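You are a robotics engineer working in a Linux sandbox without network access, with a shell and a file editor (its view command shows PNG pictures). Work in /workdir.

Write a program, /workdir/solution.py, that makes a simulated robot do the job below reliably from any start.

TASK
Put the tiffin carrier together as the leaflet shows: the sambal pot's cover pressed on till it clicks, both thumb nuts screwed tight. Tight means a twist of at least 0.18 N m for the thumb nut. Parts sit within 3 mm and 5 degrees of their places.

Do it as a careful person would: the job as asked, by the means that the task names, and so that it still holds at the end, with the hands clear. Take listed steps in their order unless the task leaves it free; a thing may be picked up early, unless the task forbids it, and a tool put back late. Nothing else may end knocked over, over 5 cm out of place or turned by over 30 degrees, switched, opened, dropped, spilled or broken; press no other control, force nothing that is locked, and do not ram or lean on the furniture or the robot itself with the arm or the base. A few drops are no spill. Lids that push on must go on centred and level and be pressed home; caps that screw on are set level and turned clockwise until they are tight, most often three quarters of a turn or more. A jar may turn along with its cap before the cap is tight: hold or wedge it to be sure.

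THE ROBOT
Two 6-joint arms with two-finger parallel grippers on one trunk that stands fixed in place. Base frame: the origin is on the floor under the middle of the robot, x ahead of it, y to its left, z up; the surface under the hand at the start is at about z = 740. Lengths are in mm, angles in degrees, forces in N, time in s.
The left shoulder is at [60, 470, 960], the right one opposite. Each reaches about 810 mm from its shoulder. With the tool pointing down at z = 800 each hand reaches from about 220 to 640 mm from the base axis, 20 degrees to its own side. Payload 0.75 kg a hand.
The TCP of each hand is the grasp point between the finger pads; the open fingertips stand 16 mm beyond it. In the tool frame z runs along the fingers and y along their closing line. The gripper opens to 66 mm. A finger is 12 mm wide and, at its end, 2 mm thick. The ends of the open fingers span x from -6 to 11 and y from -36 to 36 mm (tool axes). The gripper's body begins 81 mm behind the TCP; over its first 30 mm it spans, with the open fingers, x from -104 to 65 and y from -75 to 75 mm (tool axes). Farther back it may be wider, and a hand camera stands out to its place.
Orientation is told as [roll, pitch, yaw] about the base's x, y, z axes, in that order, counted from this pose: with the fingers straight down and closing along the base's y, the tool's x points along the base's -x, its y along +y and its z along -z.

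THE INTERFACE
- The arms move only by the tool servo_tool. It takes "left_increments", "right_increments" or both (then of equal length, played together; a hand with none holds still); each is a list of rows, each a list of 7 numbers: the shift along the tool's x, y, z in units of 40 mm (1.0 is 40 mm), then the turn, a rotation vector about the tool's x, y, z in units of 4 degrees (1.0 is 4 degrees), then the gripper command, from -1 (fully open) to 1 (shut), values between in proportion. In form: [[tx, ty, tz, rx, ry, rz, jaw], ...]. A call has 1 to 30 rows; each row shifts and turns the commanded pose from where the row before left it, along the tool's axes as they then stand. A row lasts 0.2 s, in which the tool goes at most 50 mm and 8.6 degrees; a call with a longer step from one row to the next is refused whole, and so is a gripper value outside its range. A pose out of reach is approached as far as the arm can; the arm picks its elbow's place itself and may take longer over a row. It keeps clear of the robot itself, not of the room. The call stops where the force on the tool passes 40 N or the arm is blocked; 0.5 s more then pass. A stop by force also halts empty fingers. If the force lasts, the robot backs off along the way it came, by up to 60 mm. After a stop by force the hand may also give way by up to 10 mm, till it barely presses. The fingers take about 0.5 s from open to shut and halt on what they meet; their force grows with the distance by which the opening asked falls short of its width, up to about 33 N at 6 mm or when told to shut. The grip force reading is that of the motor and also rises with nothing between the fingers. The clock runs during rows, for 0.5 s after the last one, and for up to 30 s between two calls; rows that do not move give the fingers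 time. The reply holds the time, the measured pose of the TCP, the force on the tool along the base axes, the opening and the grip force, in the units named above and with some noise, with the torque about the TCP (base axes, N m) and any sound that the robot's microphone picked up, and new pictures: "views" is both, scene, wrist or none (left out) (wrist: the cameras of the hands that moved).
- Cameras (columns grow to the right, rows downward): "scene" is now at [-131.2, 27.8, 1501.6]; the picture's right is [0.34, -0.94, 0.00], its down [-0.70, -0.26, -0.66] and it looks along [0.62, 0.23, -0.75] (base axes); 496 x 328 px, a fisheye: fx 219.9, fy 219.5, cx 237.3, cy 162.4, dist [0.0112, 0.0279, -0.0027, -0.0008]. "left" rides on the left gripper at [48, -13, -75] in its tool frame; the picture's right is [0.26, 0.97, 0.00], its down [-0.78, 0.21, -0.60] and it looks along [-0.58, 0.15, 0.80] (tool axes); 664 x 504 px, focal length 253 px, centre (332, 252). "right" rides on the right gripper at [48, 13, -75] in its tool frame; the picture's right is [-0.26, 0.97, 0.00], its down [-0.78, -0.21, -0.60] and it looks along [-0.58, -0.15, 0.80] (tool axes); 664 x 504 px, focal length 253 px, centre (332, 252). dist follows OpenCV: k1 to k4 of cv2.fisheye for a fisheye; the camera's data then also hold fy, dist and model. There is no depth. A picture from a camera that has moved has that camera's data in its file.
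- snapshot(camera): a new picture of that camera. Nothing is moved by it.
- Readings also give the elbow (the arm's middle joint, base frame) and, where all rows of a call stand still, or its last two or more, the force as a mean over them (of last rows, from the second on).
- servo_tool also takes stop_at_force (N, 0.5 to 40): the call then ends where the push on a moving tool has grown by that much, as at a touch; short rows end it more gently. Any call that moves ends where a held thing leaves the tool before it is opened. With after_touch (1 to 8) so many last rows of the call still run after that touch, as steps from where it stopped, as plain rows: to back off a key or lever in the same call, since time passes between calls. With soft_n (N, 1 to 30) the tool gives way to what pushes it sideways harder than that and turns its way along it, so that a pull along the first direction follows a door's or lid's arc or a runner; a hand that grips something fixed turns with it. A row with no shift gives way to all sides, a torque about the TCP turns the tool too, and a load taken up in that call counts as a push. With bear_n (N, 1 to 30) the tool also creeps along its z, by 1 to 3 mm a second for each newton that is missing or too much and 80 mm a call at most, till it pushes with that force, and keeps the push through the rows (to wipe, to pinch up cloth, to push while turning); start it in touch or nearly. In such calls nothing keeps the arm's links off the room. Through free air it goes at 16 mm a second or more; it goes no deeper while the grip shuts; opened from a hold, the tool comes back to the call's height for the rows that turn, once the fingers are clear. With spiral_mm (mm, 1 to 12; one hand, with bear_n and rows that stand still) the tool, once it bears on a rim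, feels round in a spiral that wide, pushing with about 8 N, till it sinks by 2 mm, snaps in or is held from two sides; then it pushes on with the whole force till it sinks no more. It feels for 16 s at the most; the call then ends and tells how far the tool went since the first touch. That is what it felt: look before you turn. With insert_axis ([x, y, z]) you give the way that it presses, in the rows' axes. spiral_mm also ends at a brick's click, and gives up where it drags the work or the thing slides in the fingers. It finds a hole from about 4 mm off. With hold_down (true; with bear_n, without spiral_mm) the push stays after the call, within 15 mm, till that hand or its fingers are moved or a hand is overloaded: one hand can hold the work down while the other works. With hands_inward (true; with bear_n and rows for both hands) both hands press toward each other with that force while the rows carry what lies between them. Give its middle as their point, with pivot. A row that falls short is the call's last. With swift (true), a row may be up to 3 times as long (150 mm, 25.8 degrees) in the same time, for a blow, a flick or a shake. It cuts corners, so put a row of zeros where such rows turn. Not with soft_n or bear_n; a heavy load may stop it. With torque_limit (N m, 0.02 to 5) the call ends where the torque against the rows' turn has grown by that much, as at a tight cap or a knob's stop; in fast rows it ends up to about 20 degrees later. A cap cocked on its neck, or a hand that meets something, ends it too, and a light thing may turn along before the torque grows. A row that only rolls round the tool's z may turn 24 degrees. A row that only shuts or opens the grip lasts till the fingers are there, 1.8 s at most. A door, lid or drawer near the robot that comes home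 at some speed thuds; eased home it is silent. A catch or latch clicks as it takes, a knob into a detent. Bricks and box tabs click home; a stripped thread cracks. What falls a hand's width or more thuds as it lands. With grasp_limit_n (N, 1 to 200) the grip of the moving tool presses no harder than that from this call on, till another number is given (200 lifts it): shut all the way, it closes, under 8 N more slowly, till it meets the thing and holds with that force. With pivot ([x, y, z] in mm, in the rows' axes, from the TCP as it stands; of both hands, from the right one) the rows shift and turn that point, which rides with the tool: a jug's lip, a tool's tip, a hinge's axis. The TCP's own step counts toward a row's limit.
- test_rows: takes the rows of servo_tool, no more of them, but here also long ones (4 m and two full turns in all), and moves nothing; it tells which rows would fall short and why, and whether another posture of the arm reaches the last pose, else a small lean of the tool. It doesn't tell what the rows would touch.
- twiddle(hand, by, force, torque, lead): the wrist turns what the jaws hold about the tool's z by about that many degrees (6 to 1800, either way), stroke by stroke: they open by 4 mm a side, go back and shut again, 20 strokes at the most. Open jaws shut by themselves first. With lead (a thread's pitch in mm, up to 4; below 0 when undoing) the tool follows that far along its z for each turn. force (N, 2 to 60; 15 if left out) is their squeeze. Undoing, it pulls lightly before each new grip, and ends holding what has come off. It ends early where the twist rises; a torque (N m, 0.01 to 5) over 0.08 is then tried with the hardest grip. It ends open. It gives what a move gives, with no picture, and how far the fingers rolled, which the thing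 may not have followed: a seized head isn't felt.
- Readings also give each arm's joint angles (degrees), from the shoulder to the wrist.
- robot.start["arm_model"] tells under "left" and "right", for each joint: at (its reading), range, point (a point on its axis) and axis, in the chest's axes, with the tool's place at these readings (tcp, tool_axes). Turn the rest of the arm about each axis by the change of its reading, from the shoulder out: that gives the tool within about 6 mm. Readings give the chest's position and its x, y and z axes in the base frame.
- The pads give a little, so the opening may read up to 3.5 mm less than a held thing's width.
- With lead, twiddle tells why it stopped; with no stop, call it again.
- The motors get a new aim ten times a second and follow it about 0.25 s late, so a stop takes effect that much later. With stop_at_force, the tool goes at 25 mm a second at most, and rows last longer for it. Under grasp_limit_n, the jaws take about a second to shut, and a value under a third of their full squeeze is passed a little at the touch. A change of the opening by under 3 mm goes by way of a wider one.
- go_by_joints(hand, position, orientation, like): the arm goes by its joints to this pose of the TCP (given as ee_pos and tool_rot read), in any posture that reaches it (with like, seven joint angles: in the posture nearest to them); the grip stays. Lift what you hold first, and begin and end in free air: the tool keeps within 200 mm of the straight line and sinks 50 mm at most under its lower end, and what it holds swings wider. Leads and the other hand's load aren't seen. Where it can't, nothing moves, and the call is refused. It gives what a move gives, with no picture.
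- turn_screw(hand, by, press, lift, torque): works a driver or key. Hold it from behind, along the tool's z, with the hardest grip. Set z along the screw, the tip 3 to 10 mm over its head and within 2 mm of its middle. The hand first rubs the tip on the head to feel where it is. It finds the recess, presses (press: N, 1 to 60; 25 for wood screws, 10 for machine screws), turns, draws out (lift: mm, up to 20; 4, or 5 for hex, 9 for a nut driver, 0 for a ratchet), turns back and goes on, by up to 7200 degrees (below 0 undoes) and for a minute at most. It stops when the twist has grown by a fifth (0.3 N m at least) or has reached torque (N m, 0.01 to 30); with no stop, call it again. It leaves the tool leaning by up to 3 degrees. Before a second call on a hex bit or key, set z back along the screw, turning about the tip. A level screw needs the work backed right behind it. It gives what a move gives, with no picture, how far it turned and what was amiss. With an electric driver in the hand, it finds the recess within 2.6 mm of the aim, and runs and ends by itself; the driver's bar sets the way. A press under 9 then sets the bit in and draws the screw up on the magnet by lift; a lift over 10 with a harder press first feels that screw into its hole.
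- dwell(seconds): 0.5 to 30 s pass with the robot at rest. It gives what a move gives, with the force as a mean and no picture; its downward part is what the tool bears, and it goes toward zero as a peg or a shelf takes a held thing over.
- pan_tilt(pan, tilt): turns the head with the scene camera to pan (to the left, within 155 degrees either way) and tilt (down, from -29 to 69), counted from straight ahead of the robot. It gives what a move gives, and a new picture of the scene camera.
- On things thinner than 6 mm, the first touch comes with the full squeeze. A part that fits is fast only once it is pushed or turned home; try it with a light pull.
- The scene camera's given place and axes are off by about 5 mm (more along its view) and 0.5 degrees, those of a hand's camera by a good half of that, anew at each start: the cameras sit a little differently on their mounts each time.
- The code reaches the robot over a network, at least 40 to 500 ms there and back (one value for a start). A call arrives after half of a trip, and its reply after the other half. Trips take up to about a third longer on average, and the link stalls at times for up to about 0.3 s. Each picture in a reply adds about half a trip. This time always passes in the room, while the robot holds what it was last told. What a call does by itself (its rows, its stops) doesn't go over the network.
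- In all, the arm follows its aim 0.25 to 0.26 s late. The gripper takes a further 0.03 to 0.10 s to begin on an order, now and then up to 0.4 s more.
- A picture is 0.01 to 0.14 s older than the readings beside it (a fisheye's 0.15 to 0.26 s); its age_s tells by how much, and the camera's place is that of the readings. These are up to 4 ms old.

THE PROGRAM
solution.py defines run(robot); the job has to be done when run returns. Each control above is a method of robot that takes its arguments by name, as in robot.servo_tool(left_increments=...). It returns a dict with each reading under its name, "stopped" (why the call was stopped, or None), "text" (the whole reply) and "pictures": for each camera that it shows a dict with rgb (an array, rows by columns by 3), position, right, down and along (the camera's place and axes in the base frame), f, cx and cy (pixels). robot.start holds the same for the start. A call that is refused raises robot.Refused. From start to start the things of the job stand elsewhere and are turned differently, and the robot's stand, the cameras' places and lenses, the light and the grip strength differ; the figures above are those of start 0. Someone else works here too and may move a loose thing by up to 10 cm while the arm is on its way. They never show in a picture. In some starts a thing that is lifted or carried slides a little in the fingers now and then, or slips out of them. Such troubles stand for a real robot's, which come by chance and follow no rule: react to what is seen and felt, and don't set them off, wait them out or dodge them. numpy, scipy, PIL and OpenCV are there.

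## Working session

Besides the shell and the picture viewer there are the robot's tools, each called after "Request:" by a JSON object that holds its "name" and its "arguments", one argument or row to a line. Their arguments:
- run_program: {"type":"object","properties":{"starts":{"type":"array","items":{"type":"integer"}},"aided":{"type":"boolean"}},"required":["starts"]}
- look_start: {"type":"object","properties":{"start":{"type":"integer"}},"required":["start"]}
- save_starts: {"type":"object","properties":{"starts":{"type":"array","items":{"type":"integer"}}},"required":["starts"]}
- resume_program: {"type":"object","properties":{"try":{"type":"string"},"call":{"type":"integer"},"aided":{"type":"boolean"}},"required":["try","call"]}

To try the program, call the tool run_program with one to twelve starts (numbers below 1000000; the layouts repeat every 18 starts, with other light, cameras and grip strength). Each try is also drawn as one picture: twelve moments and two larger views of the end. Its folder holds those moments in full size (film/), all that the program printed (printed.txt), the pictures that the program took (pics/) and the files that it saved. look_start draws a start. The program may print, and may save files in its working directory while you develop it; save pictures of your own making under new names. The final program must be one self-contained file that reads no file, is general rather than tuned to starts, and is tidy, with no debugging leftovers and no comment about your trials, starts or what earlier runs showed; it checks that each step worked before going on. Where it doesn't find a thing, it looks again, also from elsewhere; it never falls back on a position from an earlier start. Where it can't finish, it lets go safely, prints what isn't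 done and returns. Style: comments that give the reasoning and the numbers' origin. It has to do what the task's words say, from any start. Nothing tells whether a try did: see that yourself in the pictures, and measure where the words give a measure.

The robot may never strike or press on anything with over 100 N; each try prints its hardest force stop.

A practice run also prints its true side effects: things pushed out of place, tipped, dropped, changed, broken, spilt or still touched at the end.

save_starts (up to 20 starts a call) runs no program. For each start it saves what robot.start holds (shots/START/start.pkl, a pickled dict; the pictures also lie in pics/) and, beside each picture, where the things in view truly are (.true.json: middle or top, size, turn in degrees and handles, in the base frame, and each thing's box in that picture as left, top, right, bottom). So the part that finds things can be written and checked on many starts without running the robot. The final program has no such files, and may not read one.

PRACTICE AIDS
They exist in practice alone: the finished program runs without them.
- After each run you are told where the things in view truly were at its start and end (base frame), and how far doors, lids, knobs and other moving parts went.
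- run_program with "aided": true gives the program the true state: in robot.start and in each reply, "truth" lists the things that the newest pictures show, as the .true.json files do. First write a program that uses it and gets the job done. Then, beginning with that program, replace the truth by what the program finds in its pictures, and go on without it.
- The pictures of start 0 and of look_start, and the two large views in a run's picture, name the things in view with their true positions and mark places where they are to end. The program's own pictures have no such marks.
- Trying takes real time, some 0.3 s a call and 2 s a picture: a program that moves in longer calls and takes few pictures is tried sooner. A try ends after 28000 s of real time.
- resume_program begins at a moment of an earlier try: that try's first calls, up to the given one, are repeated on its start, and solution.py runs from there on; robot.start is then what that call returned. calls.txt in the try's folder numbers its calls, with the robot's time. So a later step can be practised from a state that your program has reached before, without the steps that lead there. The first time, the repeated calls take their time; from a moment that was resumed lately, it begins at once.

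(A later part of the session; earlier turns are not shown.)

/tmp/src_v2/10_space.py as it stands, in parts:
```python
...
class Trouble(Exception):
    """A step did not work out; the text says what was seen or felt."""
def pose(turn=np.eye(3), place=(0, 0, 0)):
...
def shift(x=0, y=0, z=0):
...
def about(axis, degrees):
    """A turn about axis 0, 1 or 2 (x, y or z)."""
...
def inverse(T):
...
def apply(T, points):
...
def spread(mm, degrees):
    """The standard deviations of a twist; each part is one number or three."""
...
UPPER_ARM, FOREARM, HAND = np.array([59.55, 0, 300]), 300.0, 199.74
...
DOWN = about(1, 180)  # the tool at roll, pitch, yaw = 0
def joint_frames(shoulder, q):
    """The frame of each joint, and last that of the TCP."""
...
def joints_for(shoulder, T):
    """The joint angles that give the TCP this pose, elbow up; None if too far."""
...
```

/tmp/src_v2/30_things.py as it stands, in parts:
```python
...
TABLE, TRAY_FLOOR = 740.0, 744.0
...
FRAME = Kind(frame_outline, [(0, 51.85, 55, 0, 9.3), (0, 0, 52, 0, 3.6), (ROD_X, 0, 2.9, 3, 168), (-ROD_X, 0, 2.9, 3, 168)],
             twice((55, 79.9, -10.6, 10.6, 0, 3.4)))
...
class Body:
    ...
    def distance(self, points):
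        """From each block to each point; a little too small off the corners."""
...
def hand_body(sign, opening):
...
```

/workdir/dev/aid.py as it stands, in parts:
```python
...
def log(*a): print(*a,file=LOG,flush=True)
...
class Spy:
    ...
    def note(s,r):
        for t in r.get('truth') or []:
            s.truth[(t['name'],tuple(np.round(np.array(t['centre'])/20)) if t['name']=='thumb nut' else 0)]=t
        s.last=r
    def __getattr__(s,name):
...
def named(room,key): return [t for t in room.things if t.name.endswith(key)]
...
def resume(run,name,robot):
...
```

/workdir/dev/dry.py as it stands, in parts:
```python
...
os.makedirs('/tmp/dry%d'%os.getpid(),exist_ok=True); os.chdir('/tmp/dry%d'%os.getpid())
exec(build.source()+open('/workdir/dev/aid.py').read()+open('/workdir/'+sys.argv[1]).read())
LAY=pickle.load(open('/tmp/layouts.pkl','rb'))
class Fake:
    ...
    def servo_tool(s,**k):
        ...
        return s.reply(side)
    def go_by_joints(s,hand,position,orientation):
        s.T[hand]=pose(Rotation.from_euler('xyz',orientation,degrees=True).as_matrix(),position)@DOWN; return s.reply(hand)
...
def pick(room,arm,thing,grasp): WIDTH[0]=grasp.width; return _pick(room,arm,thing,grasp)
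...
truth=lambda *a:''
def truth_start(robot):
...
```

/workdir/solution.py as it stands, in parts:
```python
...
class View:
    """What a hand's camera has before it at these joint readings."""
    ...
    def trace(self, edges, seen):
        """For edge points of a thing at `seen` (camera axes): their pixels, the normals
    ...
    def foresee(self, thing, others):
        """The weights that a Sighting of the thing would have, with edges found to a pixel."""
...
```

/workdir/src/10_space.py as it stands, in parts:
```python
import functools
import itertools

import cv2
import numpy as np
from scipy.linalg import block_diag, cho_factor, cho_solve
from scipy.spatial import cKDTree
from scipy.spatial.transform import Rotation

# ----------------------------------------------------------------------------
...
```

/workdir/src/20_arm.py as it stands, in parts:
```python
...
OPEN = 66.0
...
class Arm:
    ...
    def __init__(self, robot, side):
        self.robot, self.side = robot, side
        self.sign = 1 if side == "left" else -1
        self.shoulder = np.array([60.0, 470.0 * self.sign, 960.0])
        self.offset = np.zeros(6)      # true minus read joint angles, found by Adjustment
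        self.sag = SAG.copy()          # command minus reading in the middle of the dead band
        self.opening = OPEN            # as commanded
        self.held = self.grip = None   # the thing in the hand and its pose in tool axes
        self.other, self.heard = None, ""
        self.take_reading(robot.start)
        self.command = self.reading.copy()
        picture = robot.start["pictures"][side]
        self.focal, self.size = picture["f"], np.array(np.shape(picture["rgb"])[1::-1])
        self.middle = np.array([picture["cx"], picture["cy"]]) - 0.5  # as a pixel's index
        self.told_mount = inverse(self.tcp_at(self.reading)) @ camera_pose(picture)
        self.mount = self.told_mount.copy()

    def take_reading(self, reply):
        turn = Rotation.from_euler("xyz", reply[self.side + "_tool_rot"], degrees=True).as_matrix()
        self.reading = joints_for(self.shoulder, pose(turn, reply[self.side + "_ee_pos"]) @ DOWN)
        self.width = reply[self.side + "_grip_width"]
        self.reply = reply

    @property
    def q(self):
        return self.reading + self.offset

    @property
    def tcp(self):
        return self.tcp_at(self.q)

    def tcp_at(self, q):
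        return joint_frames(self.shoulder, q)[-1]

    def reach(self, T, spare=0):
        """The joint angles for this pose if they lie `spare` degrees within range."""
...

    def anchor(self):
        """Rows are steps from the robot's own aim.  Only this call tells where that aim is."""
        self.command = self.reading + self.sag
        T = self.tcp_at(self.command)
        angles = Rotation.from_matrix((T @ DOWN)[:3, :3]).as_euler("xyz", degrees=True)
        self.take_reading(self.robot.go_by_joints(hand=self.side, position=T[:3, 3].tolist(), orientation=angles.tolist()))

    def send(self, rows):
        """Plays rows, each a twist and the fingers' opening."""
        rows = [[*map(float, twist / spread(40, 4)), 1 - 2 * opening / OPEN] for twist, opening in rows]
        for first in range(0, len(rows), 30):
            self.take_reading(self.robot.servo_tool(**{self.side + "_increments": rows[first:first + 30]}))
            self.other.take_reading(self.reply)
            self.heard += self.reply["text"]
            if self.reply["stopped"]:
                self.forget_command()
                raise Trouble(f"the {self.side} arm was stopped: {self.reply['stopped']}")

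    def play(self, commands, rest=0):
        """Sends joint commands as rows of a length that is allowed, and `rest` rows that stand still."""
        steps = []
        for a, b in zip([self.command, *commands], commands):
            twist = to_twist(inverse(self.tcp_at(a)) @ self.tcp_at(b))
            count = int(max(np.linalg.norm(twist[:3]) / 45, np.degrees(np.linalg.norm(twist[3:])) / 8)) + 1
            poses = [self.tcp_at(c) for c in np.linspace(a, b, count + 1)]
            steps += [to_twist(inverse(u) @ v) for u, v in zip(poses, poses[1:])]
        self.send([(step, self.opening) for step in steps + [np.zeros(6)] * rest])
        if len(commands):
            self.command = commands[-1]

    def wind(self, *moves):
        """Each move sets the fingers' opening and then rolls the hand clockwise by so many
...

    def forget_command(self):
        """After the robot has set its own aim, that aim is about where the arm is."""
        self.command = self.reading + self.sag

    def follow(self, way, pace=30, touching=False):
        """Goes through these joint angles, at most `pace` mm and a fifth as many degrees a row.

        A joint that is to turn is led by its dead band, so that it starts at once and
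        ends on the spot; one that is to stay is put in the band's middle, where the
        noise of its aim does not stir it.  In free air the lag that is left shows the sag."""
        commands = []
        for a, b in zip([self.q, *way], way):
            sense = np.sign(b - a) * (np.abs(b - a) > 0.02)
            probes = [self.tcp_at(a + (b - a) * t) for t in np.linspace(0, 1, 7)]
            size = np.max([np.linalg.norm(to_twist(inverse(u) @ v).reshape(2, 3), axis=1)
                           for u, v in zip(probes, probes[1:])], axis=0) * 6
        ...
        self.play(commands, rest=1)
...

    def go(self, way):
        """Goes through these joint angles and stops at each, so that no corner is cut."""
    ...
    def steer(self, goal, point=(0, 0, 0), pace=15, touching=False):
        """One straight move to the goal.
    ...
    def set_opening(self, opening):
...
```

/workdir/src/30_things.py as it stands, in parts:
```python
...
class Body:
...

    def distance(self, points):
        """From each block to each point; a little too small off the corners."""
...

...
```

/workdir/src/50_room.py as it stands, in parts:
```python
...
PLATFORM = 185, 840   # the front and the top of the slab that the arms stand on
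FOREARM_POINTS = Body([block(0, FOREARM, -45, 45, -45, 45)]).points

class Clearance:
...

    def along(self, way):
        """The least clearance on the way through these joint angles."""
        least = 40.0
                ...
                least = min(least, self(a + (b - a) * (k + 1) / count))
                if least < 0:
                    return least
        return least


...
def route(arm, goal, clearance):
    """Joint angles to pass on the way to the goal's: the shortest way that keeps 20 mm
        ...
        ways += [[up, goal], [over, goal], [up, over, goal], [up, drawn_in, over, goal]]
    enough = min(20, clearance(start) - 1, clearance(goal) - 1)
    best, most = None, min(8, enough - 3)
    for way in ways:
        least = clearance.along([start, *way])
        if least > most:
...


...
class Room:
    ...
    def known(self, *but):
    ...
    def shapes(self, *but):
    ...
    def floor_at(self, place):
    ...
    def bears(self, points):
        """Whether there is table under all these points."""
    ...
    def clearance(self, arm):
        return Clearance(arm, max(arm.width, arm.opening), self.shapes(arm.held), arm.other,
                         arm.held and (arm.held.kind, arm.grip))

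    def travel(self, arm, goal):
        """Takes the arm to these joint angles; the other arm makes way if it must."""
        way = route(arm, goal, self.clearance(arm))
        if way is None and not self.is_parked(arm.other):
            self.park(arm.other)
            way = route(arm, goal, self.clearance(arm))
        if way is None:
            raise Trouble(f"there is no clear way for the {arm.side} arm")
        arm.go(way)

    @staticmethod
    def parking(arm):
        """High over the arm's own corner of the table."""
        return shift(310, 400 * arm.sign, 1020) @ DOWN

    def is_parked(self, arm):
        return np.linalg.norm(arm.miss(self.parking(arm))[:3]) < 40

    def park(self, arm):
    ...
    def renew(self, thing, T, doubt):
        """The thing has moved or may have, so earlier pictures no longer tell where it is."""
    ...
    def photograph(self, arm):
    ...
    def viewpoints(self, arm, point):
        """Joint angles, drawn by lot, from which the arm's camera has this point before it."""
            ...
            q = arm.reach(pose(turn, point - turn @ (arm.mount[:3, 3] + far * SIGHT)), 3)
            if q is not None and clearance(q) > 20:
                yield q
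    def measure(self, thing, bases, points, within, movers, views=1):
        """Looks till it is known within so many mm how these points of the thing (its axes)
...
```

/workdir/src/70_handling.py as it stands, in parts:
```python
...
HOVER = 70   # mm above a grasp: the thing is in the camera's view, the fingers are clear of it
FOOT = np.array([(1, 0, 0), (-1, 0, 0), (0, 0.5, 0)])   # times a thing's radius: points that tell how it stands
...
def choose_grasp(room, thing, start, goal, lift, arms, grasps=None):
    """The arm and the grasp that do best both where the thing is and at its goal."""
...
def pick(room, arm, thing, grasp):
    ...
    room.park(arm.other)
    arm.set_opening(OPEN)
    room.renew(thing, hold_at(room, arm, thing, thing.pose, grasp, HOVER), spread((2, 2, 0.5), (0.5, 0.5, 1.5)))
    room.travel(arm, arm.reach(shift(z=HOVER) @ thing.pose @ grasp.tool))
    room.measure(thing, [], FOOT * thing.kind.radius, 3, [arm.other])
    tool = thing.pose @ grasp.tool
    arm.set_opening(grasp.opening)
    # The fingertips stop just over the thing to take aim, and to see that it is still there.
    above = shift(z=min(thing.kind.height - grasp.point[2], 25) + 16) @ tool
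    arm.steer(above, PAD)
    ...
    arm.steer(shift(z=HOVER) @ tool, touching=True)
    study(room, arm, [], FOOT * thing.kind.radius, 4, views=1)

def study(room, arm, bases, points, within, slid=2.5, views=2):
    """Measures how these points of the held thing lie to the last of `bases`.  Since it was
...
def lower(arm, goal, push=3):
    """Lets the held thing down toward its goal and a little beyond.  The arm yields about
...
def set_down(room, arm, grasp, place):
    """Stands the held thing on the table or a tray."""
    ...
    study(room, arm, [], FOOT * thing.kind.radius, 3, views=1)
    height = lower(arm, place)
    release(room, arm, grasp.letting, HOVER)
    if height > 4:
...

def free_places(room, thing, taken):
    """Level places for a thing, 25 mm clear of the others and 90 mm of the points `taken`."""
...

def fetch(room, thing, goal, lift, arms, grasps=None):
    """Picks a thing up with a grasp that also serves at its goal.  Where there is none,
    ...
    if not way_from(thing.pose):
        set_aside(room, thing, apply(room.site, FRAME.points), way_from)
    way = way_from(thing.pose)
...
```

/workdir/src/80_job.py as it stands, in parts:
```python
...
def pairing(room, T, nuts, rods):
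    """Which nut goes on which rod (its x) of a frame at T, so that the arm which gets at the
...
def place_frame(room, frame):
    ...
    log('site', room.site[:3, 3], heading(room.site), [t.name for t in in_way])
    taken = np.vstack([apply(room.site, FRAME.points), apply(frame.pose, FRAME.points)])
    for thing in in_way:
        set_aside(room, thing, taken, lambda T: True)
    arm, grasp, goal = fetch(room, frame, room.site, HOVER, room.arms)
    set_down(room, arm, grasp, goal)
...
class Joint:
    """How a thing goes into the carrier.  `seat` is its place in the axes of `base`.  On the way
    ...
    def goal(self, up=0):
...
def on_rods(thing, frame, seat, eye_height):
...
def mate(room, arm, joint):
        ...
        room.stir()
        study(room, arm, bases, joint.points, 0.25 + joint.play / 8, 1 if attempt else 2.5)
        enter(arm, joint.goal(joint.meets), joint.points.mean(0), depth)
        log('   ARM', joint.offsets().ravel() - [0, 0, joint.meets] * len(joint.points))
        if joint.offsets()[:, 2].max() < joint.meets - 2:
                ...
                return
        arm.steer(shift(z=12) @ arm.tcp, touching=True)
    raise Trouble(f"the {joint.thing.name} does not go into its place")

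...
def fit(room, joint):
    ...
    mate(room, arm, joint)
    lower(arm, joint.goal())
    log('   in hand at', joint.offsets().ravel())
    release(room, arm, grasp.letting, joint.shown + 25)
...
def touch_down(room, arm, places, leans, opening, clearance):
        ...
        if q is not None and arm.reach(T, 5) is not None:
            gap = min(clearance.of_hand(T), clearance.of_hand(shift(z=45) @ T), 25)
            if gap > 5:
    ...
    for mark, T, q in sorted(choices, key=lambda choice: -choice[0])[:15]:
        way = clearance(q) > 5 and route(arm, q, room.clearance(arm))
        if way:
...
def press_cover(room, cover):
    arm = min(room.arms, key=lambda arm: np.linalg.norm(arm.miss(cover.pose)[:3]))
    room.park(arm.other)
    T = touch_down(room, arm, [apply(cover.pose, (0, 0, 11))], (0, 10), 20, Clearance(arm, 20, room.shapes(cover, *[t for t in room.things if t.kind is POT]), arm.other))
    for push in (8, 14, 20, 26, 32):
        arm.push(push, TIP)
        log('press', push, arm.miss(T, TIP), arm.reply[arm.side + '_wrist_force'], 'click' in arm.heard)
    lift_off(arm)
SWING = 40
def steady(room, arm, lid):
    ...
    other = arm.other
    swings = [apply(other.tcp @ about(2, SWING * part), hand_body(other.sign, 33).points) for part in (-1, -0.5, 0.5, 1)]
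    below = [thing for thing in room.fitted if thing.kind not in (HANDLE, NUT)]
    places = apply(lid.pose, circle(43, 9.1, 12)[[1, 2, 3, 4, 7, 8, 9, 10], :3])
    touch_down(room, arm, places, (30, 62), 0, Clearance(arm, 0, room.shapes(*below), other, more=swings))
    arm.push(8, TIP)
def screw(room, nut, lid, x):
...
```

View /workdir/runs/016_start4/film.png

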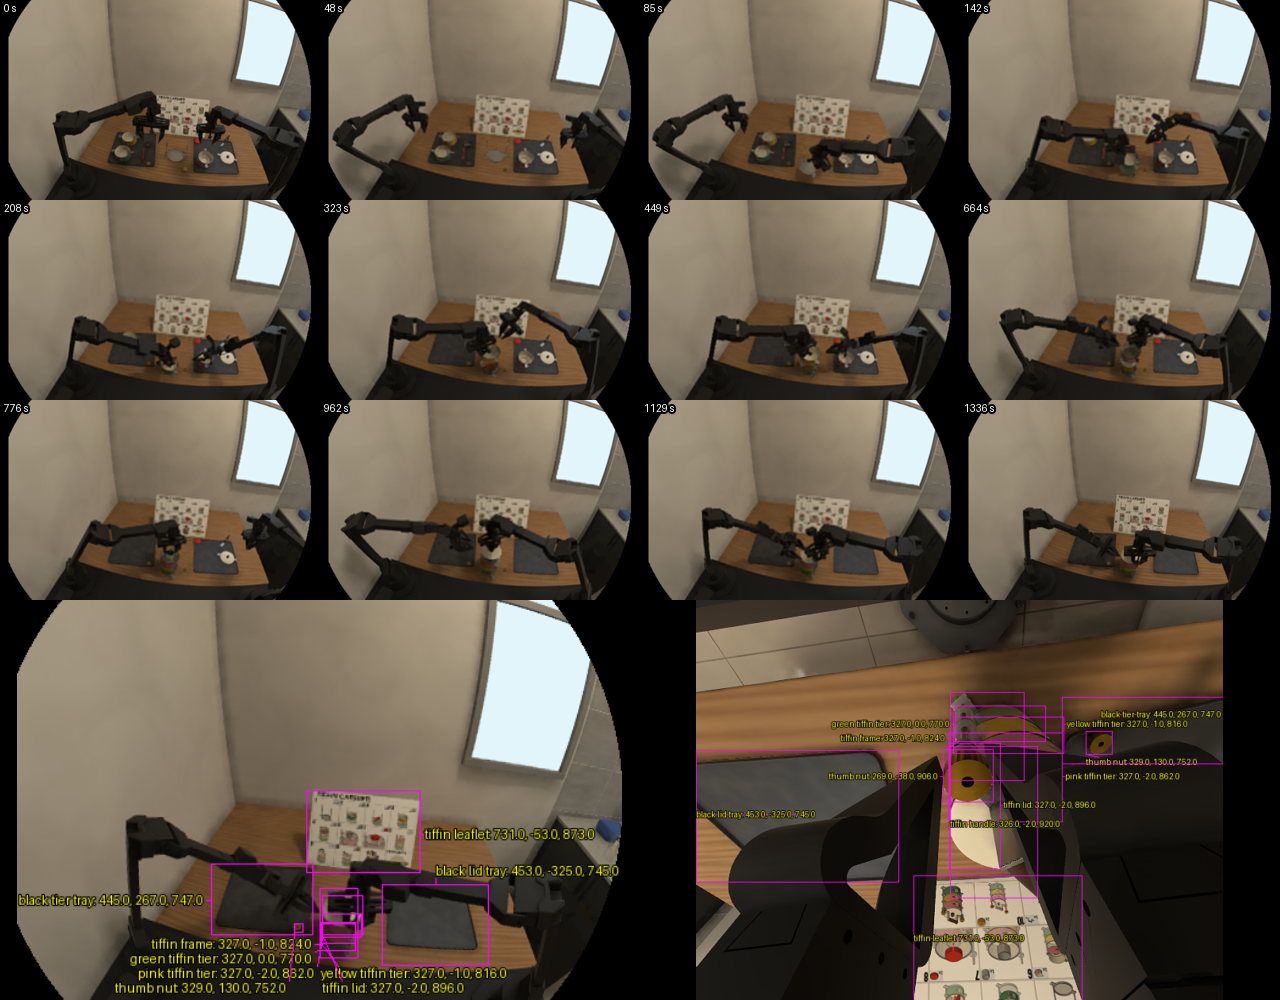

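```bash
cd /workdir; python3 - <<'EOF'
p='src/20_arm.py'; s=open(p).read()
old=s[s.index('    def anchor(self)'):s.index('    def play(self')]
new='''    def anchor(self):
        """Rows are steps from the robot's own aim.  Only this call tells where that aim is."""
        self.command = self.reading + self.sag
        T = self.tcp_at(self.command)
        angles = Rotation.from_matrix((T @ DOWN)[:3, :3]).as_euler("xyz", degrees=True)
        self.take_reading(self.robot.go_by_joints(hand=self.side, position=T[:3, 3].tolist(), orientation=angles.tolist(),
                                                  like=list(self.reply[self.side + "_joint angles"])))

    def send(self, rows, **options):
        """Plays rows, each a twist and the fingers' opening."""
        rows = [[*map(float, twist / spread(40, 4)), 1 - 2 * opening / OPEN] for twist, opening in rows]
        for first in range(0, len(rows), 30):
            reply = self.robot.servo_tool(**{self.side + "_increments": rows[first:first + 30]}, **options)
            self.take_reading(reply)
            self.other.take_reading(reply)
            self.heard += re.findall("heard: (.*)", reply["text"])
            if reply["stopped"] or "out of reach" in reply["text"]:
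                self.anchor()
                raise Trouble(f"the {self.side} arm was stopped: {reply['stopped'] or 'it fell short'}")

'''
s=s.replace(old,new)
old=s[s.index('    def forget_command'):s.index('    def follow(')]
s=s.replace(old,'')
s=s.replace('self.other, self.heard = None, ""','self.other, self.heard = None, []')
open(p,'w').write(s)
p='src/10_space.py'; s=open(p).read(); s=s.replace('import itertools\n','import itertools\nimport re\n'); open(p,'w').write(s)

p='src/30_things.py'; s=open(p).read()
old=s[s.index('    @property\n    def points(self):\n        """A grid'):s.index('    def distance(self')]
new='''    @functools.cached_property
    def points(self):
        """A grid of points through each block, 20 mm apart at most."""
        grids = []
        for corners in self.corners:
            x, y, z = (np.c_[np.linspace(1, 0, n), np.linspace(0, 1, n)] for n in (np.ptp(corners, axis=0) / 20).astype(int) + 2)
            grids.append(np.einsum("ai,bj,ck,ijkd->abcd", z, x, y, corners.reshape(2, 2, 2, 3)).reshape(-1, 3))
        return np.vstack(grids)

'''
s=s.replace(old,new); open(p,'w').write(s)

p='src/50_room.py'; s=open(p).read()
old=s[s.index('FOREARM_POINTS ='):s.index('    def along(self')]
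new='''FOREARM_RADIUS = 55
ELBOW_ROOM = 15       # both arms stray, so they are kept so many mm farther from each other than from things


def beside_forearm(frame, points):
    """How far these points are from the forearm that begins at this frame."""
    x, y, z = apply(inverse(frame), points).T
    return np.sqrt((x - x.clip(0, FOREARM)) ** 2 + y ** 2 + z ** 2) - FOREARM_RADIUS


class Clearance:
    """Tells for joint angles how near the arm, and its load, come to anything else.

    `shapes` are pairs of a kind and a pose.  The `other` arm counts where it is, and with
    its hand rolled by each of the angles `rolls`."""

    def __init__(self, arm, opening, shapes, other=None, rolls=(0,)):
        self.arm, self.other, self.body = arm, other, hand_body(arm.sign, opening)
        self.points = np.vstack([apply(T, kind.points) for kind, T in shapes] + [np.zeros((1, 3))])
        self.load = apply(arm.grip, arm.held.kind.points[::2]) if arm.held else np.zeros((1, 3))
        if other:
            frames, hand = joint_frames(other.shoulder, other.q), hand_body(other.sign, max(other.width, other.opening))
            self.other_hand = np.vstack([apply(frames[-1] @ about(2, roll), hand.points) for roll in rolls])
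            self.other_forearm = apply(frames[2], np.linspace((0, 0, 0), (FOREARM, 0, 0), 16))

    @functools.cached_property
    def tree(self):
        return cKDTree(self.points)

    def of_hand(self, T):
        """The hand's part, without the table.  Its bulk is less well known than
        the fingers are, and swings wider, so it is taken as 5 mm larger."""
        x, _, z = apply(T, self.body.corners.reshape(-1, 3)).T
        room = min(np.maximum(x - PLATFORM[0], z - PLATFORM[1]).min(), x.min() - 60, 40.0)
        local = apply(inverse(T), self.points)
        local = local[np.all(np.abs(local + [20, 0, 110]) < [130, 120, 170], axis=1)]
        if not len(local):
            return room
        gaps = self.body.distance(local).min(1)
        return min(gaps[:-4].min(), gaps[-4:].min() - 5, room)

    def between_arms(self, q):
        frames = joint_frames(self.arm.shoulder, q)
        if not self.other or np.linalg.norm(self.other_hand[0] - frames[-1][:3, 3]) > 600:
            return 40.0
        least = 40.0 + ELBOW_ROOM
        for points, girth in ((self.other_hand, 0), (self.other_forearm, FOREARM_RADIUS)):
            local = apply(inverse(frames[-1]), points)
            least = min(least, min(self.body.distance(local).min(), beside_forearm(frames[2], points).min()) - girth)
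            if self.arm.held:
                least = min(least, cdist(local[::3], self.load[::3]).min() - girth - 5)
        return least - ELBOW_ROOM

    def __call__(self, q):
        frames = joint_frames(self.arm.shoulder, q)
        load = apply(frames[-1], self.load)
        x, y, z = np.vstack([apply(frames[-1], self.body.corners.reshape(-1, 3)), load]).T
        # The table lies below, and the room's walls stand beyond it.
        return min(self.of_hand(frames[-1]), self.tree.query(load, distance_upper_bound=40)[0].min(),
                   beside_forearm(frames[2], self.points[::3]).min(), self.between_arms(q),
                   z.min() - TRAY_FLOOR, 820 - x.max(), 640 - np.abs(y).max())

'''
s=s.replace(old,new)
s=s.replace('''    enough = min(20, clearance(start) - 1, clearance(goal) - 1)
    best, most = None, min(8, enough - 3)
''','''    if clearance(goal) < 0:
        return None
    enough = min(20, clearance(start) - 1, clearance(goal) - 1)
    best, most = None, min(8, enough - 3)
''')
s=s.replace('''    def along(self, way):
        """The least clearance on the way through these joint angles."""''','''    def along(self, way, floor):
        """The least clearance on the way through these joint angles; the test ends below `floor`."""''')
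s=s.replace("if least < 0:\n                    return least","if least < floor:\n                    return least")
s=s.replace("least = clearance.along([start, *way])","least = clearance.along([start, *way], most)")
s=s.replace('''        return Clearance(arm, max(arm.width, arm.opening), self.shapes(arm.held), arm.other,
                         arm.held and (arm.held.kind, arm.grip))
''','''        return Clearance(arm, max(arm.width, arm.opening), self.shapes(arm.held), arm.other)
''')
old=s[s.index('    def travel(self'):s.index('    @staticmethod\n    def parking')]
new='''    def travel(self, arm, goal):
        """Takes the arm to these joint angles, with the other one out of the way."""
        self.park(arm.other)
        way = route(arm, goal, self.clearance(arm))
        if way is None:
            raise Trouble(f"there is no clear way for the {arm.side} arm")
        arm.go(way)

    def make_way(self, arm, down, up):
        """Parks the other arm if it is near where this hand is about to go, straight down and up."""
        clearance = Clearance(arm, max(arm.width, arm.opening) + 8, [], arm.other)
        way = [joints_for(arm.shoulder, shift(z=z) @ arm.tcp) for z in np.linspace(-down, up, 9)]
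        if min(clearance.between_arms(q) for q in [arm.q, *way] if q is not None) < 3:
            log('   MAKE WAY')
            self.park(arm.other)

'''
s=s.replace(old,new)
s=s.replace("if q is not None and clearance(q) > 20:","if q is not None and clearance(q) > 15:")
open(p,'w').write(s)
p='src/10_space.py'; s=open(p).read(); s=s.replace('from scipy.spatial import cKDTree\n','from scipy.spatial import cKDTree\nfrom scipy.spatial.distance import cdist\n'); open(p,'w').write(s)

p='src/70_handling.py'; s=open(p).read()
s=s.replace('''    room.park(arm.other)
    arm.set_opening(OPEN)
    room.renew(thing, hold_at''','''    arm.set_opening(OPEN)
    room.renew(thing, hold_at''')
s=s.replace('''    tool = thing.pose @ grasp.tool
    arm.set_opening(grasp.opening)
''','''    tool = thing.pose @ grasp.tool
    room.make_way(arm, HOVER, 0)
    arm.set_opening(grasp.opening)
''')
s=s.replace('''        room.measure(thing, [], FOOT * thing.kind.radius, 3, [arm.other])
    tool = thing.pose @ grasp.tool
    arm.steer(tool''','''        room.measure(thing, [], FOOT * thing.kind.radius, 3, [arm.other])
        room.make_way(arm, HOVER, HOVER)
    tool = thing.pose @ grasp.tool
    arm.steer(tool''')
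s=s.replace("study(room, arm, [], FOOT * thing.kind.radius, 4, views=1)","study(room, arm, [], FOOT * thing.kind.radius, 6, views=1)")
s=s.replace('''    height = lower(arm, place)
''','''    room.make_way(arm, 30, HOVER)
    height = lower(arm, place)
''')
old=s[s.index('def free_places'):s.index('def fetch(')]
new='''def free_places(room, thing):
    """Level places for a thing, clear of the others and of the carrier's site, the best first."""
    others = cKDTree(np.vstack([apply(T, kind.points) for kind, T in room.shapes(thing)])[:, :2])
    site, places = cKDTree(apply(room.site, FRAME.points)[:, :2]), []
    plan = thing.kind.points[np.unique(np.round(thing.kind.points[:, :2] / 7), axis=0, return_index=True)[1]]
    for x, y in itertools.product(range(280, 620, 15), range(-495, 496, 15)):
        if others.query((x, y))[0] > 15:
            far = min(np.linalg.norm((x, y) - arm.shoulder[:2]) for arm in room.arms)
            for angle in (0,) if thing.kind.is_round else (0, 45, 90, 135):
                T = shift(x, y, room.floor_at((x, y))) @ about(2, angle)
                points = apply(T, plan)[:, :2]
                gap, off = (min(tree.query(points, distance_upper_bound=most)[0].min(), most) for tree, most in ((others, 50), (site, 100)))
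                if gap > 10 and off > 40 and room.bears(points):
                    places.append((np.linalg.norm(T[:3, 3] - thing.pose[:3, 3]) / 8 + max(far - 480, 0) / 2 - gap - off / 2, T))
    # Places close to one that has been tried would fail for the same reason.
    tried = []
    for _, T in sorted(places, key=lambda place: place[0]):
        if all(np.abs(apply(T, FOOT * 60) - apply(before, FOOT * 60)).max() > 35 for before in tried):
            tried.append(T)
            yield T


def set_aside(room, thing, suits=lambda T: True):
    """Moves a thing to a free place near by that `suits` what comes next."""
    for T in itertools.islice(free_places(room, thing), 40):
        way = choose_grasp(room, thing, thing.pose, T, HOVER, room.arms)
        if way and suits(T):
            log('aside', thing.name, T[:3, 3], way[0].side)
            pick(room, way[0], thing, way[1])
            set_down(room, *way, T)
            return
    raise Trouble(f"there is no place to move the {thing.name} to")


'''
s=s.replace(old,new)
s=s.replace("set_aside(room, thing, apply(room.site, FRAME.points), way_from)","set_aside(room, thing, way_from)")
open(p,'w').write(s)

p='src/80_job.py'; s=open(p).read()
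s=s.replace('''    taken = np.vstack([apply(room.site, FRAME.points), apply(frame.pose, FRAME.points)])
    for thing in in_way:
        set_aside(room, thing, taken, lambda T: True)
''','''    for thing in in_way:
        set_aside(room, thing)
''')
s=s.replace('''1 if attempt else 2.5)
''','''1 if attempt else 2.5)
        room.make_way(arm, joint.shown - joint.meets + depth, 0)
''')
s=s.replace('''        arm.steer(shift(z=12) @ arm.tcp, touching=True)
    raise''','''        room.make_way(arm, 0, joint.shown - joint.meets + depth)
        arm.steer(shift(z=12) @ arm.tcp, touching=True)
    raise''')
s=s.replace('''    lower(arm, joint.goal())
    log('   in hand''','''    room.make_way(arm, joint.meets, joint.shown - joint.meets + 35)
    lower(arm, joint.goal())
    log('   in hand''')
s=s.replace('''    swings = [apply(other.tcp @ about(2, SWING * part), hand_body(other.sign, 33).points) for part in (-1, -0.5, 0.5, 1)]
''','')
s=s.replace("other, more=swings))","other, np.linspace(-SWING, SWING, 5)))")
s=s.replace("gap = min(clearance.of_hand(T), clearance.of_hand(shift(z=45) @ T), 25)","gap = min(clearance.of_hand(T), clearance.of_hand(shift(z=45) @ T), clearance.between_arms(arm.reach(T)) + 5, clearance.between_arms(q) + 5, 25)")
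s=s.replace("way = clearance(q) > 5 and route","way = route")
s=s.replace("'click' in arm.heard","arm.heard")
open(p,'w').write(s)

p='dev/aid.py'; s=open(p).read()
s=s.replace("""            s.truth[(t['name'],tuple(np.round(np.array(t['centre'])/20)) if t['name']=='thumb nut' else 0)]=t
""","""            if t['name']=='thumb nut':
                for k in [k for k,o in s.truth.items() if k[0]=='thumb nut' and np.linalg.norm(np.subtract(o['centre'],t['centre']))<22]: del s.truth[k]
            s.truth[(t['name'],tuple(t['centre']) if t['name']=='thumb nut' else 0)]=t
""")
open(p,'w').write(s)
p='dev/dry.py'; s=open(p).read(); s=s.replace("def go_by_joints(s,hand,position,orientation):","def go_by_joints(s,hand,position,orientation,like=None):"); open(p,'w').write(s)
EOF
grep -n "servo_tool\|snapshot" runs/016_start2/calls.txt | sed -n '566,620p' | awk '{print $1,$2,$4}' | tr '\n' ';'; cat > dev/probe6.py <<'EOF'
import traceback
def run(robot):
  try:
    room=resume('016_start2','nut0',robot); room.robot.note(robot.start)
    N=lambda k:named(room,k)[0]; frame=room.frame; L,A=room.arms; lid=N('lid'); nut=min(named(room,'nut'),key=lambda t:-t.pose[2,3])
    for a in room.arms: a.heard=[]; a.take_reading(robot.start)
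    L.opening=0; A.opening=23
    A.anchor(); L.anchor(); A.wind((33,-80)); L.steer(shift(z=45)@L.tcp,touching=True); room.park(L); L.set_opening(66)
    best=max(itertools.islice(room.viewpoints(L,nut.pose[:3,3]),60),key=lambda q:np.trace((lambda w:w.T@w)(View(L,q-L.offset,room.arms).foresee(lid,room.known(lid)))[:3,:3])*(Clearance(L,66,[],A,(0,40,80)).between_arms(q)>10))
    L.go(route(L,best,room.clearance(L)))
    def state():
        room.photograph(L); room.photograph(A)
        log('  ',*[ '%s %s %s %s |'%(t['name'][-6:],t['centre'],t['yaw'],t['tilt']) for t in room.robot.truth.values() if t['name'][-5:] in('n lid','andle','frame') or (t['name'][-3:]=='nut' and t['centre'][2]>890)])
    state(); most=0
    for stroke in range(16):
        A.wind((0,0))
        for k in range(8):
            A.wind((0,10)); most=A.reply['right_ft_torque'][2]
            log('stroke',stroke,k,'q %.1f wound %.3f'%(A.reading[5],A.wound),A.reply['right_ft_torque'],A.reply['right_finger_force'],A.width,A.reply['right_wrist_force'])
            if most>.6: break
        state()
        if most>.6: break
        A.wind((33,-80))
    A.wind((0,A.reading[5]-A.command[5]),(33,0)); state()
  except Exception: log(traceback.format_exc())
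EOF
python3 dev/build.py dev/aid.py dev/probe6.py; python3 -c "import ast;ast.parse(open('solution.py').read())"; cat > dev/probe7.py <<'EOF'
import traceback
def run(robot):
  try:
    room=truth_start(robot)
    N=lambda k:named(room,k)[0]; O=[(0,0,0)]
    frame=N('frame'); place_frame(room,frame)
    fit(room,on_rods(N('green tiffin tier'),frame,4,43.5))
    fit(room,Joint(N('divider'),N('green tiffin tier'),shift(z=4.3)@about(2,90),[(50,0,0),(-50,0,0)],31,55,.6))
    fit(room,on_rods(N('yellow tiffin tier'),frame,50,43.5))
    fit(room,on_rods(N('pink tiffin tier'),frame,96,43.5))
    fit(room,Joint(N('pot'),N('pink tiffin tier'),shift(z=5.5),O,6.6,40,.6))
    fit(room,Joint(N('cover'),N('pot'),shift(z=23.5),O,6.5,25,.3))
    press_cover(room,N('cover'))
    fit(room,on_rods(N('lid'),frame,141.5,7))
    fit(room,on_rods(N('handle'),frame,153.5,0))
    for nut,x in pairing(room,frame.pose,named(room,'nut'),(69,-69))[1]: screw(room,nut,N('lid'),x)
  except Exception: log(traceback.format_exc())
EOF
(python3 dev/dry.py dev/probe7.py 5,6,7,8,9,10,11,12,13,14 > /tmp/dryA.txt 2>&1 &)
```

```text
568:568 961.1 servo_tool;569:569 967.4 servo_tool;570:570 972.4 servo_tool;571:571 973.8 servo_tool;572:572 974.9 servo_tool;573:573 976.4 servo_tool;574:574 978.2 servo_tool;575:575 979.7 servo_tool;576:576 983.1 servo_tool;577:577 983.3 snapshot;578:578 987.4 servo_tool;579:579 991.5 servo_tool;580:580 995.1 servo_tool;581:581 999.2 servo_tool;582:582 1003.2 servo_tool;583:583 1003.4 snapshot;584:584 1007.3 servo_tool;585:585 1011.0 servo_tool;586:586 1014.8 servo_tool;587:587 1018.2 servo_tool;588:588 1021.9 servo_tool;589:589 1022.1 snapshot;590:590 1025.6 servo_tool;591:591 1029.9 servo_tool;592:592 1033.7 servo_tool;593:593 1037.2 servo_tool;594:594 1041.2 servo_tool;595:595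 1041.4 snapshot;596:596 1045.3 servo_tool;597:597 1049.4 servo_tool;598:598 1053.2 servo_tool;599:599 1056.7 servo_tool;600:600 1060.8 servo_tool;601:601 1060.9 snapshot;602:602 1064.8 servo_tool;603:603 1068.4 servo_tool;604:604 1072.3 servo_tool;605:605 1076.3 servo_tool;606:606 1080.4 servo_tool;607:607 1080.5 snapshot;608:608 1084.4 servo_tool;609:609 1088.0 servo_tool;610:610 1091.5 servo_tool;611:611 1095.8 servo_tool;612:612 1100.4 servo_tool;613:613 1100.6 snapshot;614:614 1104.3 servo_tool;615:615 1108.5 servo_tool;
```

Request:
{"name": "resume_program", "arguments": {
  "try": "016_start2",
  "call": 606,
  "aided": true
}}

```text
start 2: the program ran to its end; ended at 1161 s after 61 calls; force stops 0; side effects: tiffin nut1 is still touched; picture: runs/017_start2/film.png
truly, at the start (base frame, mm): tiffin frame middle [496.0, 44.0, 824.0], turned -92.0 degrees; green tiffin tier middle [391.0, 407.0, 769.0], turned -90.0 degrees; yellow tiffin tier middle [555.0, 368.0, 769.0], turned 167.0 degrees; pink tiffin tier middle [332.0, 46.0, 765.0], turned 120.0 degrees; tier divider middle [394.0, 267.0, 762.0], turned -90.0 degrees; sambal pot middle [341.0, 218.0, 759.0], turned 177.0 degrees; tiffin lid middle [438.0, -351.0, 757.0], turned -179.0 degrees; tiffin handle middle [682.0, -347.0, 766.0], turned -86.0 degrees; sambal pot cover middle [608.0, -338.0, 750.0], turned -127.0 degrees; thumb nut middle [624.0, -39.0, 748.0], turned -26.0 degrees; thumb nut middle [361.0, -207.0, 752.0], turned 92.0 degrees; black tier tray middle [464.0, 347.0, 747.0], turned -90.0 degrees; black lid tray middle [492.0, -275.0, 745.0], turned -89.0 degrees
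truly, at the end (base frame, mm): tiffin frame middle [332.0, -36.0, 824.0], turned -45.0 degrees; green tiffin tier middle [331.0, -36.0, 770.0], turned 135.0 degrees; yellow tiffin tier middle [331.0, -36.0, 816.0], turned 135.0 degrees; pink tiffin tier middle [332.0, -36.0, 862.0], turned 135.0 degrees; tiffin lid middle [330.0, -35.0, 900.0], turned 135.0 degrees; tiffin handle middle [329.0, -34.0, 923.0], turned -45.0 degrees; thumb nut middle [283.0, 13.0, 906.0], turned 99.0 degrees; thumb nut middle [361.0, -207.0, 752.0], turned 92.0 degrees; black tier tray middle [465.0, 347.0, 747.0], turned -90.0 degrees; black lid tray middle [492.0, -275.0, 745.0], turned -89.0 degrees
```

```bash
cd /workdir; cut -c1-210 runs/017_start2/log.txt; cat /tmp/dryA.txt
```

```text
    frame [333.0, -18.0, 824.0] -24.0 0 | in lid [333.0, -17.0, 894.0] 157.0 0 | handle [334.0, -17.0, 918.0] -23.0 0 | mb nut [450.0, -200.0, 988.0] 30.0 0 | mb nut [266.0, 11.0, 983.0] -83.0 1 | mb nut [267.0
stroke 0 0 q 59.5 wound 0.046 [-0.13, 0.01, 0.1] 19.8 25.2 [2.0, 3.8, 1.5]
stroke 0 1 q 69.1 wound 0.120 [-0.18, 0.09, 0.1] 20.1 25.2 [2.9, 4.1, 1.5]
stroke 0 2 q 79.6 wound 0.035 [-0.13, 0.09, 0.15] 20.1 25.2 [2.2, 5.1, 0.3]
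stroke 0 3 q 89.3 wound 0.091 [-0.09, 0.02, 0.13] 20.0 25.2 [1.6, 1.7, 0.4]
stroke 0 4 q 99.2 wound 0.114 [-0.1, 0.01, 0.12] 20.1 25.2 [1.0, 1.5, 0.4]
stroke 0 5 q 109.4 wound 0.065 [-0.02, 0.0, 0.14] 20.0 25.2 [-2.7, -6.4, 0.0]
stroke 0 6 q 119.0 wound 0.142 [-0.15, 0.13, 0.18] 19.3 25.2 [1.2, 1.0, 0.2]
stroke 0 7 q 129.2 wound 0.103 [-0.08, 0.01, 0.15] 19.9 25.2 [1.3, 0.8, 0.4]
    frame [333.0, -18.0, 824.0] -24.0 0 | in lid [333.0, -17.0, 895.0] 156.0 1 | handle [333.0, -17.0, 919.0] -24.0 1 | mb nut [450.0, -200.0, 988.0] 30.0 0 | mb nut [266.0, 11.0, 983.0] -83.0 1 | mb nut [267.0
stroke 1 0 q 59.1 wound 0.133 [-0.07, 0.09, 0.16] 19.9 24.7 [0.5, 1.6, -0.5]
stroke 1 1 q 69.1 wound 0.135 [-0.12, 0.09, 0.13] 19.6 24.7 [2.1, 2.2, 0.0]
stroke 1 2 q 79.3 wound 0.082 [-0.09, 0.07, 0.12] 20.3 24.4 [1.0, 2.3, 0.0]
stroke 1 3 q 89.5 wound 0.051 [-0.06, 0.05, 0.14] 20.0 24.4 [1.1, 1.2, 0.0]
stroke 1 4 q 99.3 wound 0.084 [-0.14, 0.02, 0.12] 20.1 24.4 [2.4, 5.3, -0.6]
stroke 1 5 q 109.6 wound 0.034 [-0.18, 0.09, 0.15] 20.1 24.4 [2.5, 4.6, 0.9]
stroke 1 6 q 119.1 wound 0.123 [-0.11, 0.06, 0.14] 19.9 24.4 [1.3, 3.0, 0.0]
stroke 1 7 q 129.4 wound 0.067 [-0.04, 0.03, 0.1] 19.6 24.4 [0.5, 0.6, -0.2]
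    frame [333.0, -18.0, 824.0] -24.0 0 | in lid [332.0, -17.0, 897.0] 157.0 3 | handle [332.0, -17.0, 920.0] -23.0 3 | mb nut [450.0, -200.0, 988.0] 30.0 0 | mb nut [266.0, 11.0, 983.0] -83.0 1 | mb nut [267.0
stroke 2 0 q 59.4 wound 0.074 [0.08, -0.08, 0.15] 20.2 25.0 [0.5, -1.8, 0.5]
stroke 2 1 q 69.3 wound 0.088 [-0.12, 0.01, 0.13] 20.3 25.0 [2.9, 6.0, 1.1]
stroke 2 2 q 79.3 wound 0.092 [-0.23, 0.08, 0.16] 19.6 25.0 [4.7, 8.6, 2.0]
stroke 2 3 q 89.2 wound 0.118 [-0.05, 0.03, 0.19] 19.7 25.0 [-0.4, -1.1, 0.1]
stroke 2 4 q 99.4 wound 0.076 [0.03, -0.06, 0.17] 20.0 25.0 [-0.8, -1.9, 0.2]
stroke 2 5 q 109.5 wound 0.060 [-0.07, 0.07, 0.19] 19.9 25.0 [0.0, 0.8, -0.2]
stroke 2 6 q 119.4 wound 0.078 [-0.07, 0.06, 0.2] 20.3 25.0 [-0.2, 0.1, 0.5]
stroke 2 7 q 129.2 wound 0.103 [-0.03, 0.08, 0.17] 19.5 25.0 [-0.2, -3.7, -0.5]
    frame [333.0, -18.0, 824.0] -24.0 0 | in lid [332.0, -17.0, 899.0] 156.0 5 | handle [331.0, -17.0, 922.0] -24.0 5 | mb nut [450.0, -200.0, 988.0] 30.0 0 | mb nut [266.0, 11.0, 983.0] -83.0 1 | mb nut [267.0
stroke 3 0 q 59.4 wound 0.065 [0.16, 0.03, 0.13] 19.5 24.7 [-1.3, -1.2, -0.2]
stroke 3 1 q 69.2 wound 0.113 [-0.03, 0.11, 0.18] 20.3 24.4 [1.1, 3.0, -0.3]
stroke 3 2 q 79.4 wound 0.077 [-0.04, 0.08, 0.2] 20.0 24.4 [-0.1, 1.0, 0.2]
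stroke 3 3 q 89.2 wound 0.102 [-0.15, 0.04, 0.16] 19.8 24.4 [3.6, 7.6, 2.0]
stroke 3 4 q 99.3 wound 0.097 [0.03, -0.05, 0.18] 20.2 24.4 [-0.2, -1.1, -0.5]
stroke 3 5 q 109.1 wound 0.134 [-0.1, 0.05, 0.27] 19.8 24.4 [0.0, 1.2, 0.9]
stroke 3 6 q 119.3 wound 0.097 [0.01, 0.1, 0.26] 20.2 24.4 [2.2, 1.9, 0.0]
stroke 3 7 q 129.2 wound 0.109 [0.12, 0.03, 0.22] 20.1 24.4 [-1.1, -6.4, -0.6]
    frame [326.0, -36.0, 825.0] -40.0 0 | in lid [325.0, -36.0, 899.0] 140.0 6 | handle [323.0, -35.0, 923.0] -40.0 6 | mb nut [450.0, -200.0, 988.0] 30.0 0 | mb nut [266.0, 11.0, 983.0] -83.0 1 | mb nut [267.0
stroke 4 0 q 59.3 wound 0.090 [-0.07, -0.01, 0.2] 20.0 22.9 [-2.4, -2.8, -0.8]
TEXT 628 ['stopped in row 3 (right hand): the held thing left the tool; the commanded pose is now the measured one']
Traceback (most recent call last):
  File "solution.py", line 1784, in run
    A.wind((0,10)); most=A.reply['right_ft_torque'][2]
    ~~~~~~^^^^^^^^
  File "solution.py", line 229, in wind
    self.send(rows)
    ~~~~~~~~~^^^^^^
  File "solution.py", line 207, in send
    raise Trouble(f"the {self.side} arm was stopped: {reply['stopped'] or 'it fell short'}")
<run_path>.Trouble: the right arm was stopped: stopped in row 3 (right hand): the held thing left the tool; the commanded pose is now the measured one

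5 93s 278 calls ["site [330.  70. 740.] 35.0 ['thumb nut']", 'aside thumb nut [490. 315. 744.] left'] ['File "<string>", line 1779, in run', 'Trouble: there is no place to move the tiffin handle to']
6 169s 568 calls ["site [330.   0. 740.] -35.0 ['pink tiffin tier']", 'aside pink tiffin tier [ 385. -270.  744.] right', 'aside sambal pot [445. 180. 744.] left', 'aside thumb nut [ 520. -345.  744.] right'] []
7 204s 555 calls ["site [330.   0. 740.] 35.0 ['sambal pot cover']", 'aside sambal pot cover [280. 150. 740.] left', 'aside thumb nut [ 475. -225.  744.] right'] []
8 192s 517 calls ['site [330.   0. 740.] 35.0 []'] []
9 177s 558 calls ["site [330.   0. 740.] 35.0 ['thumb nut']", 'aside thumb nut [ 460. -225.  744.] right', 'aside thumb nut [445. 210. 744.] left'] []
10 148s 303 calls ["site [380.  20. 740.] 45.0 ['sambal pot']", 'aside sambal pot [280.  90. 740.] left', 'aside thumb nut [280. -75. 740.] right'] ['File "<string>", line 1780, in run', 'Trouble: there is no clear way for the right arm']
11 162s 582 calls ["site [330.   0. 740.] 35.0 ['sambal pot cover']", 'aside sambal pot cover [ 490. -210.  744.] right', 'aside sambal pot [505. 300. 744.] left', 'aside thumb nut [ 385. -210.  744.] right'] []
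```

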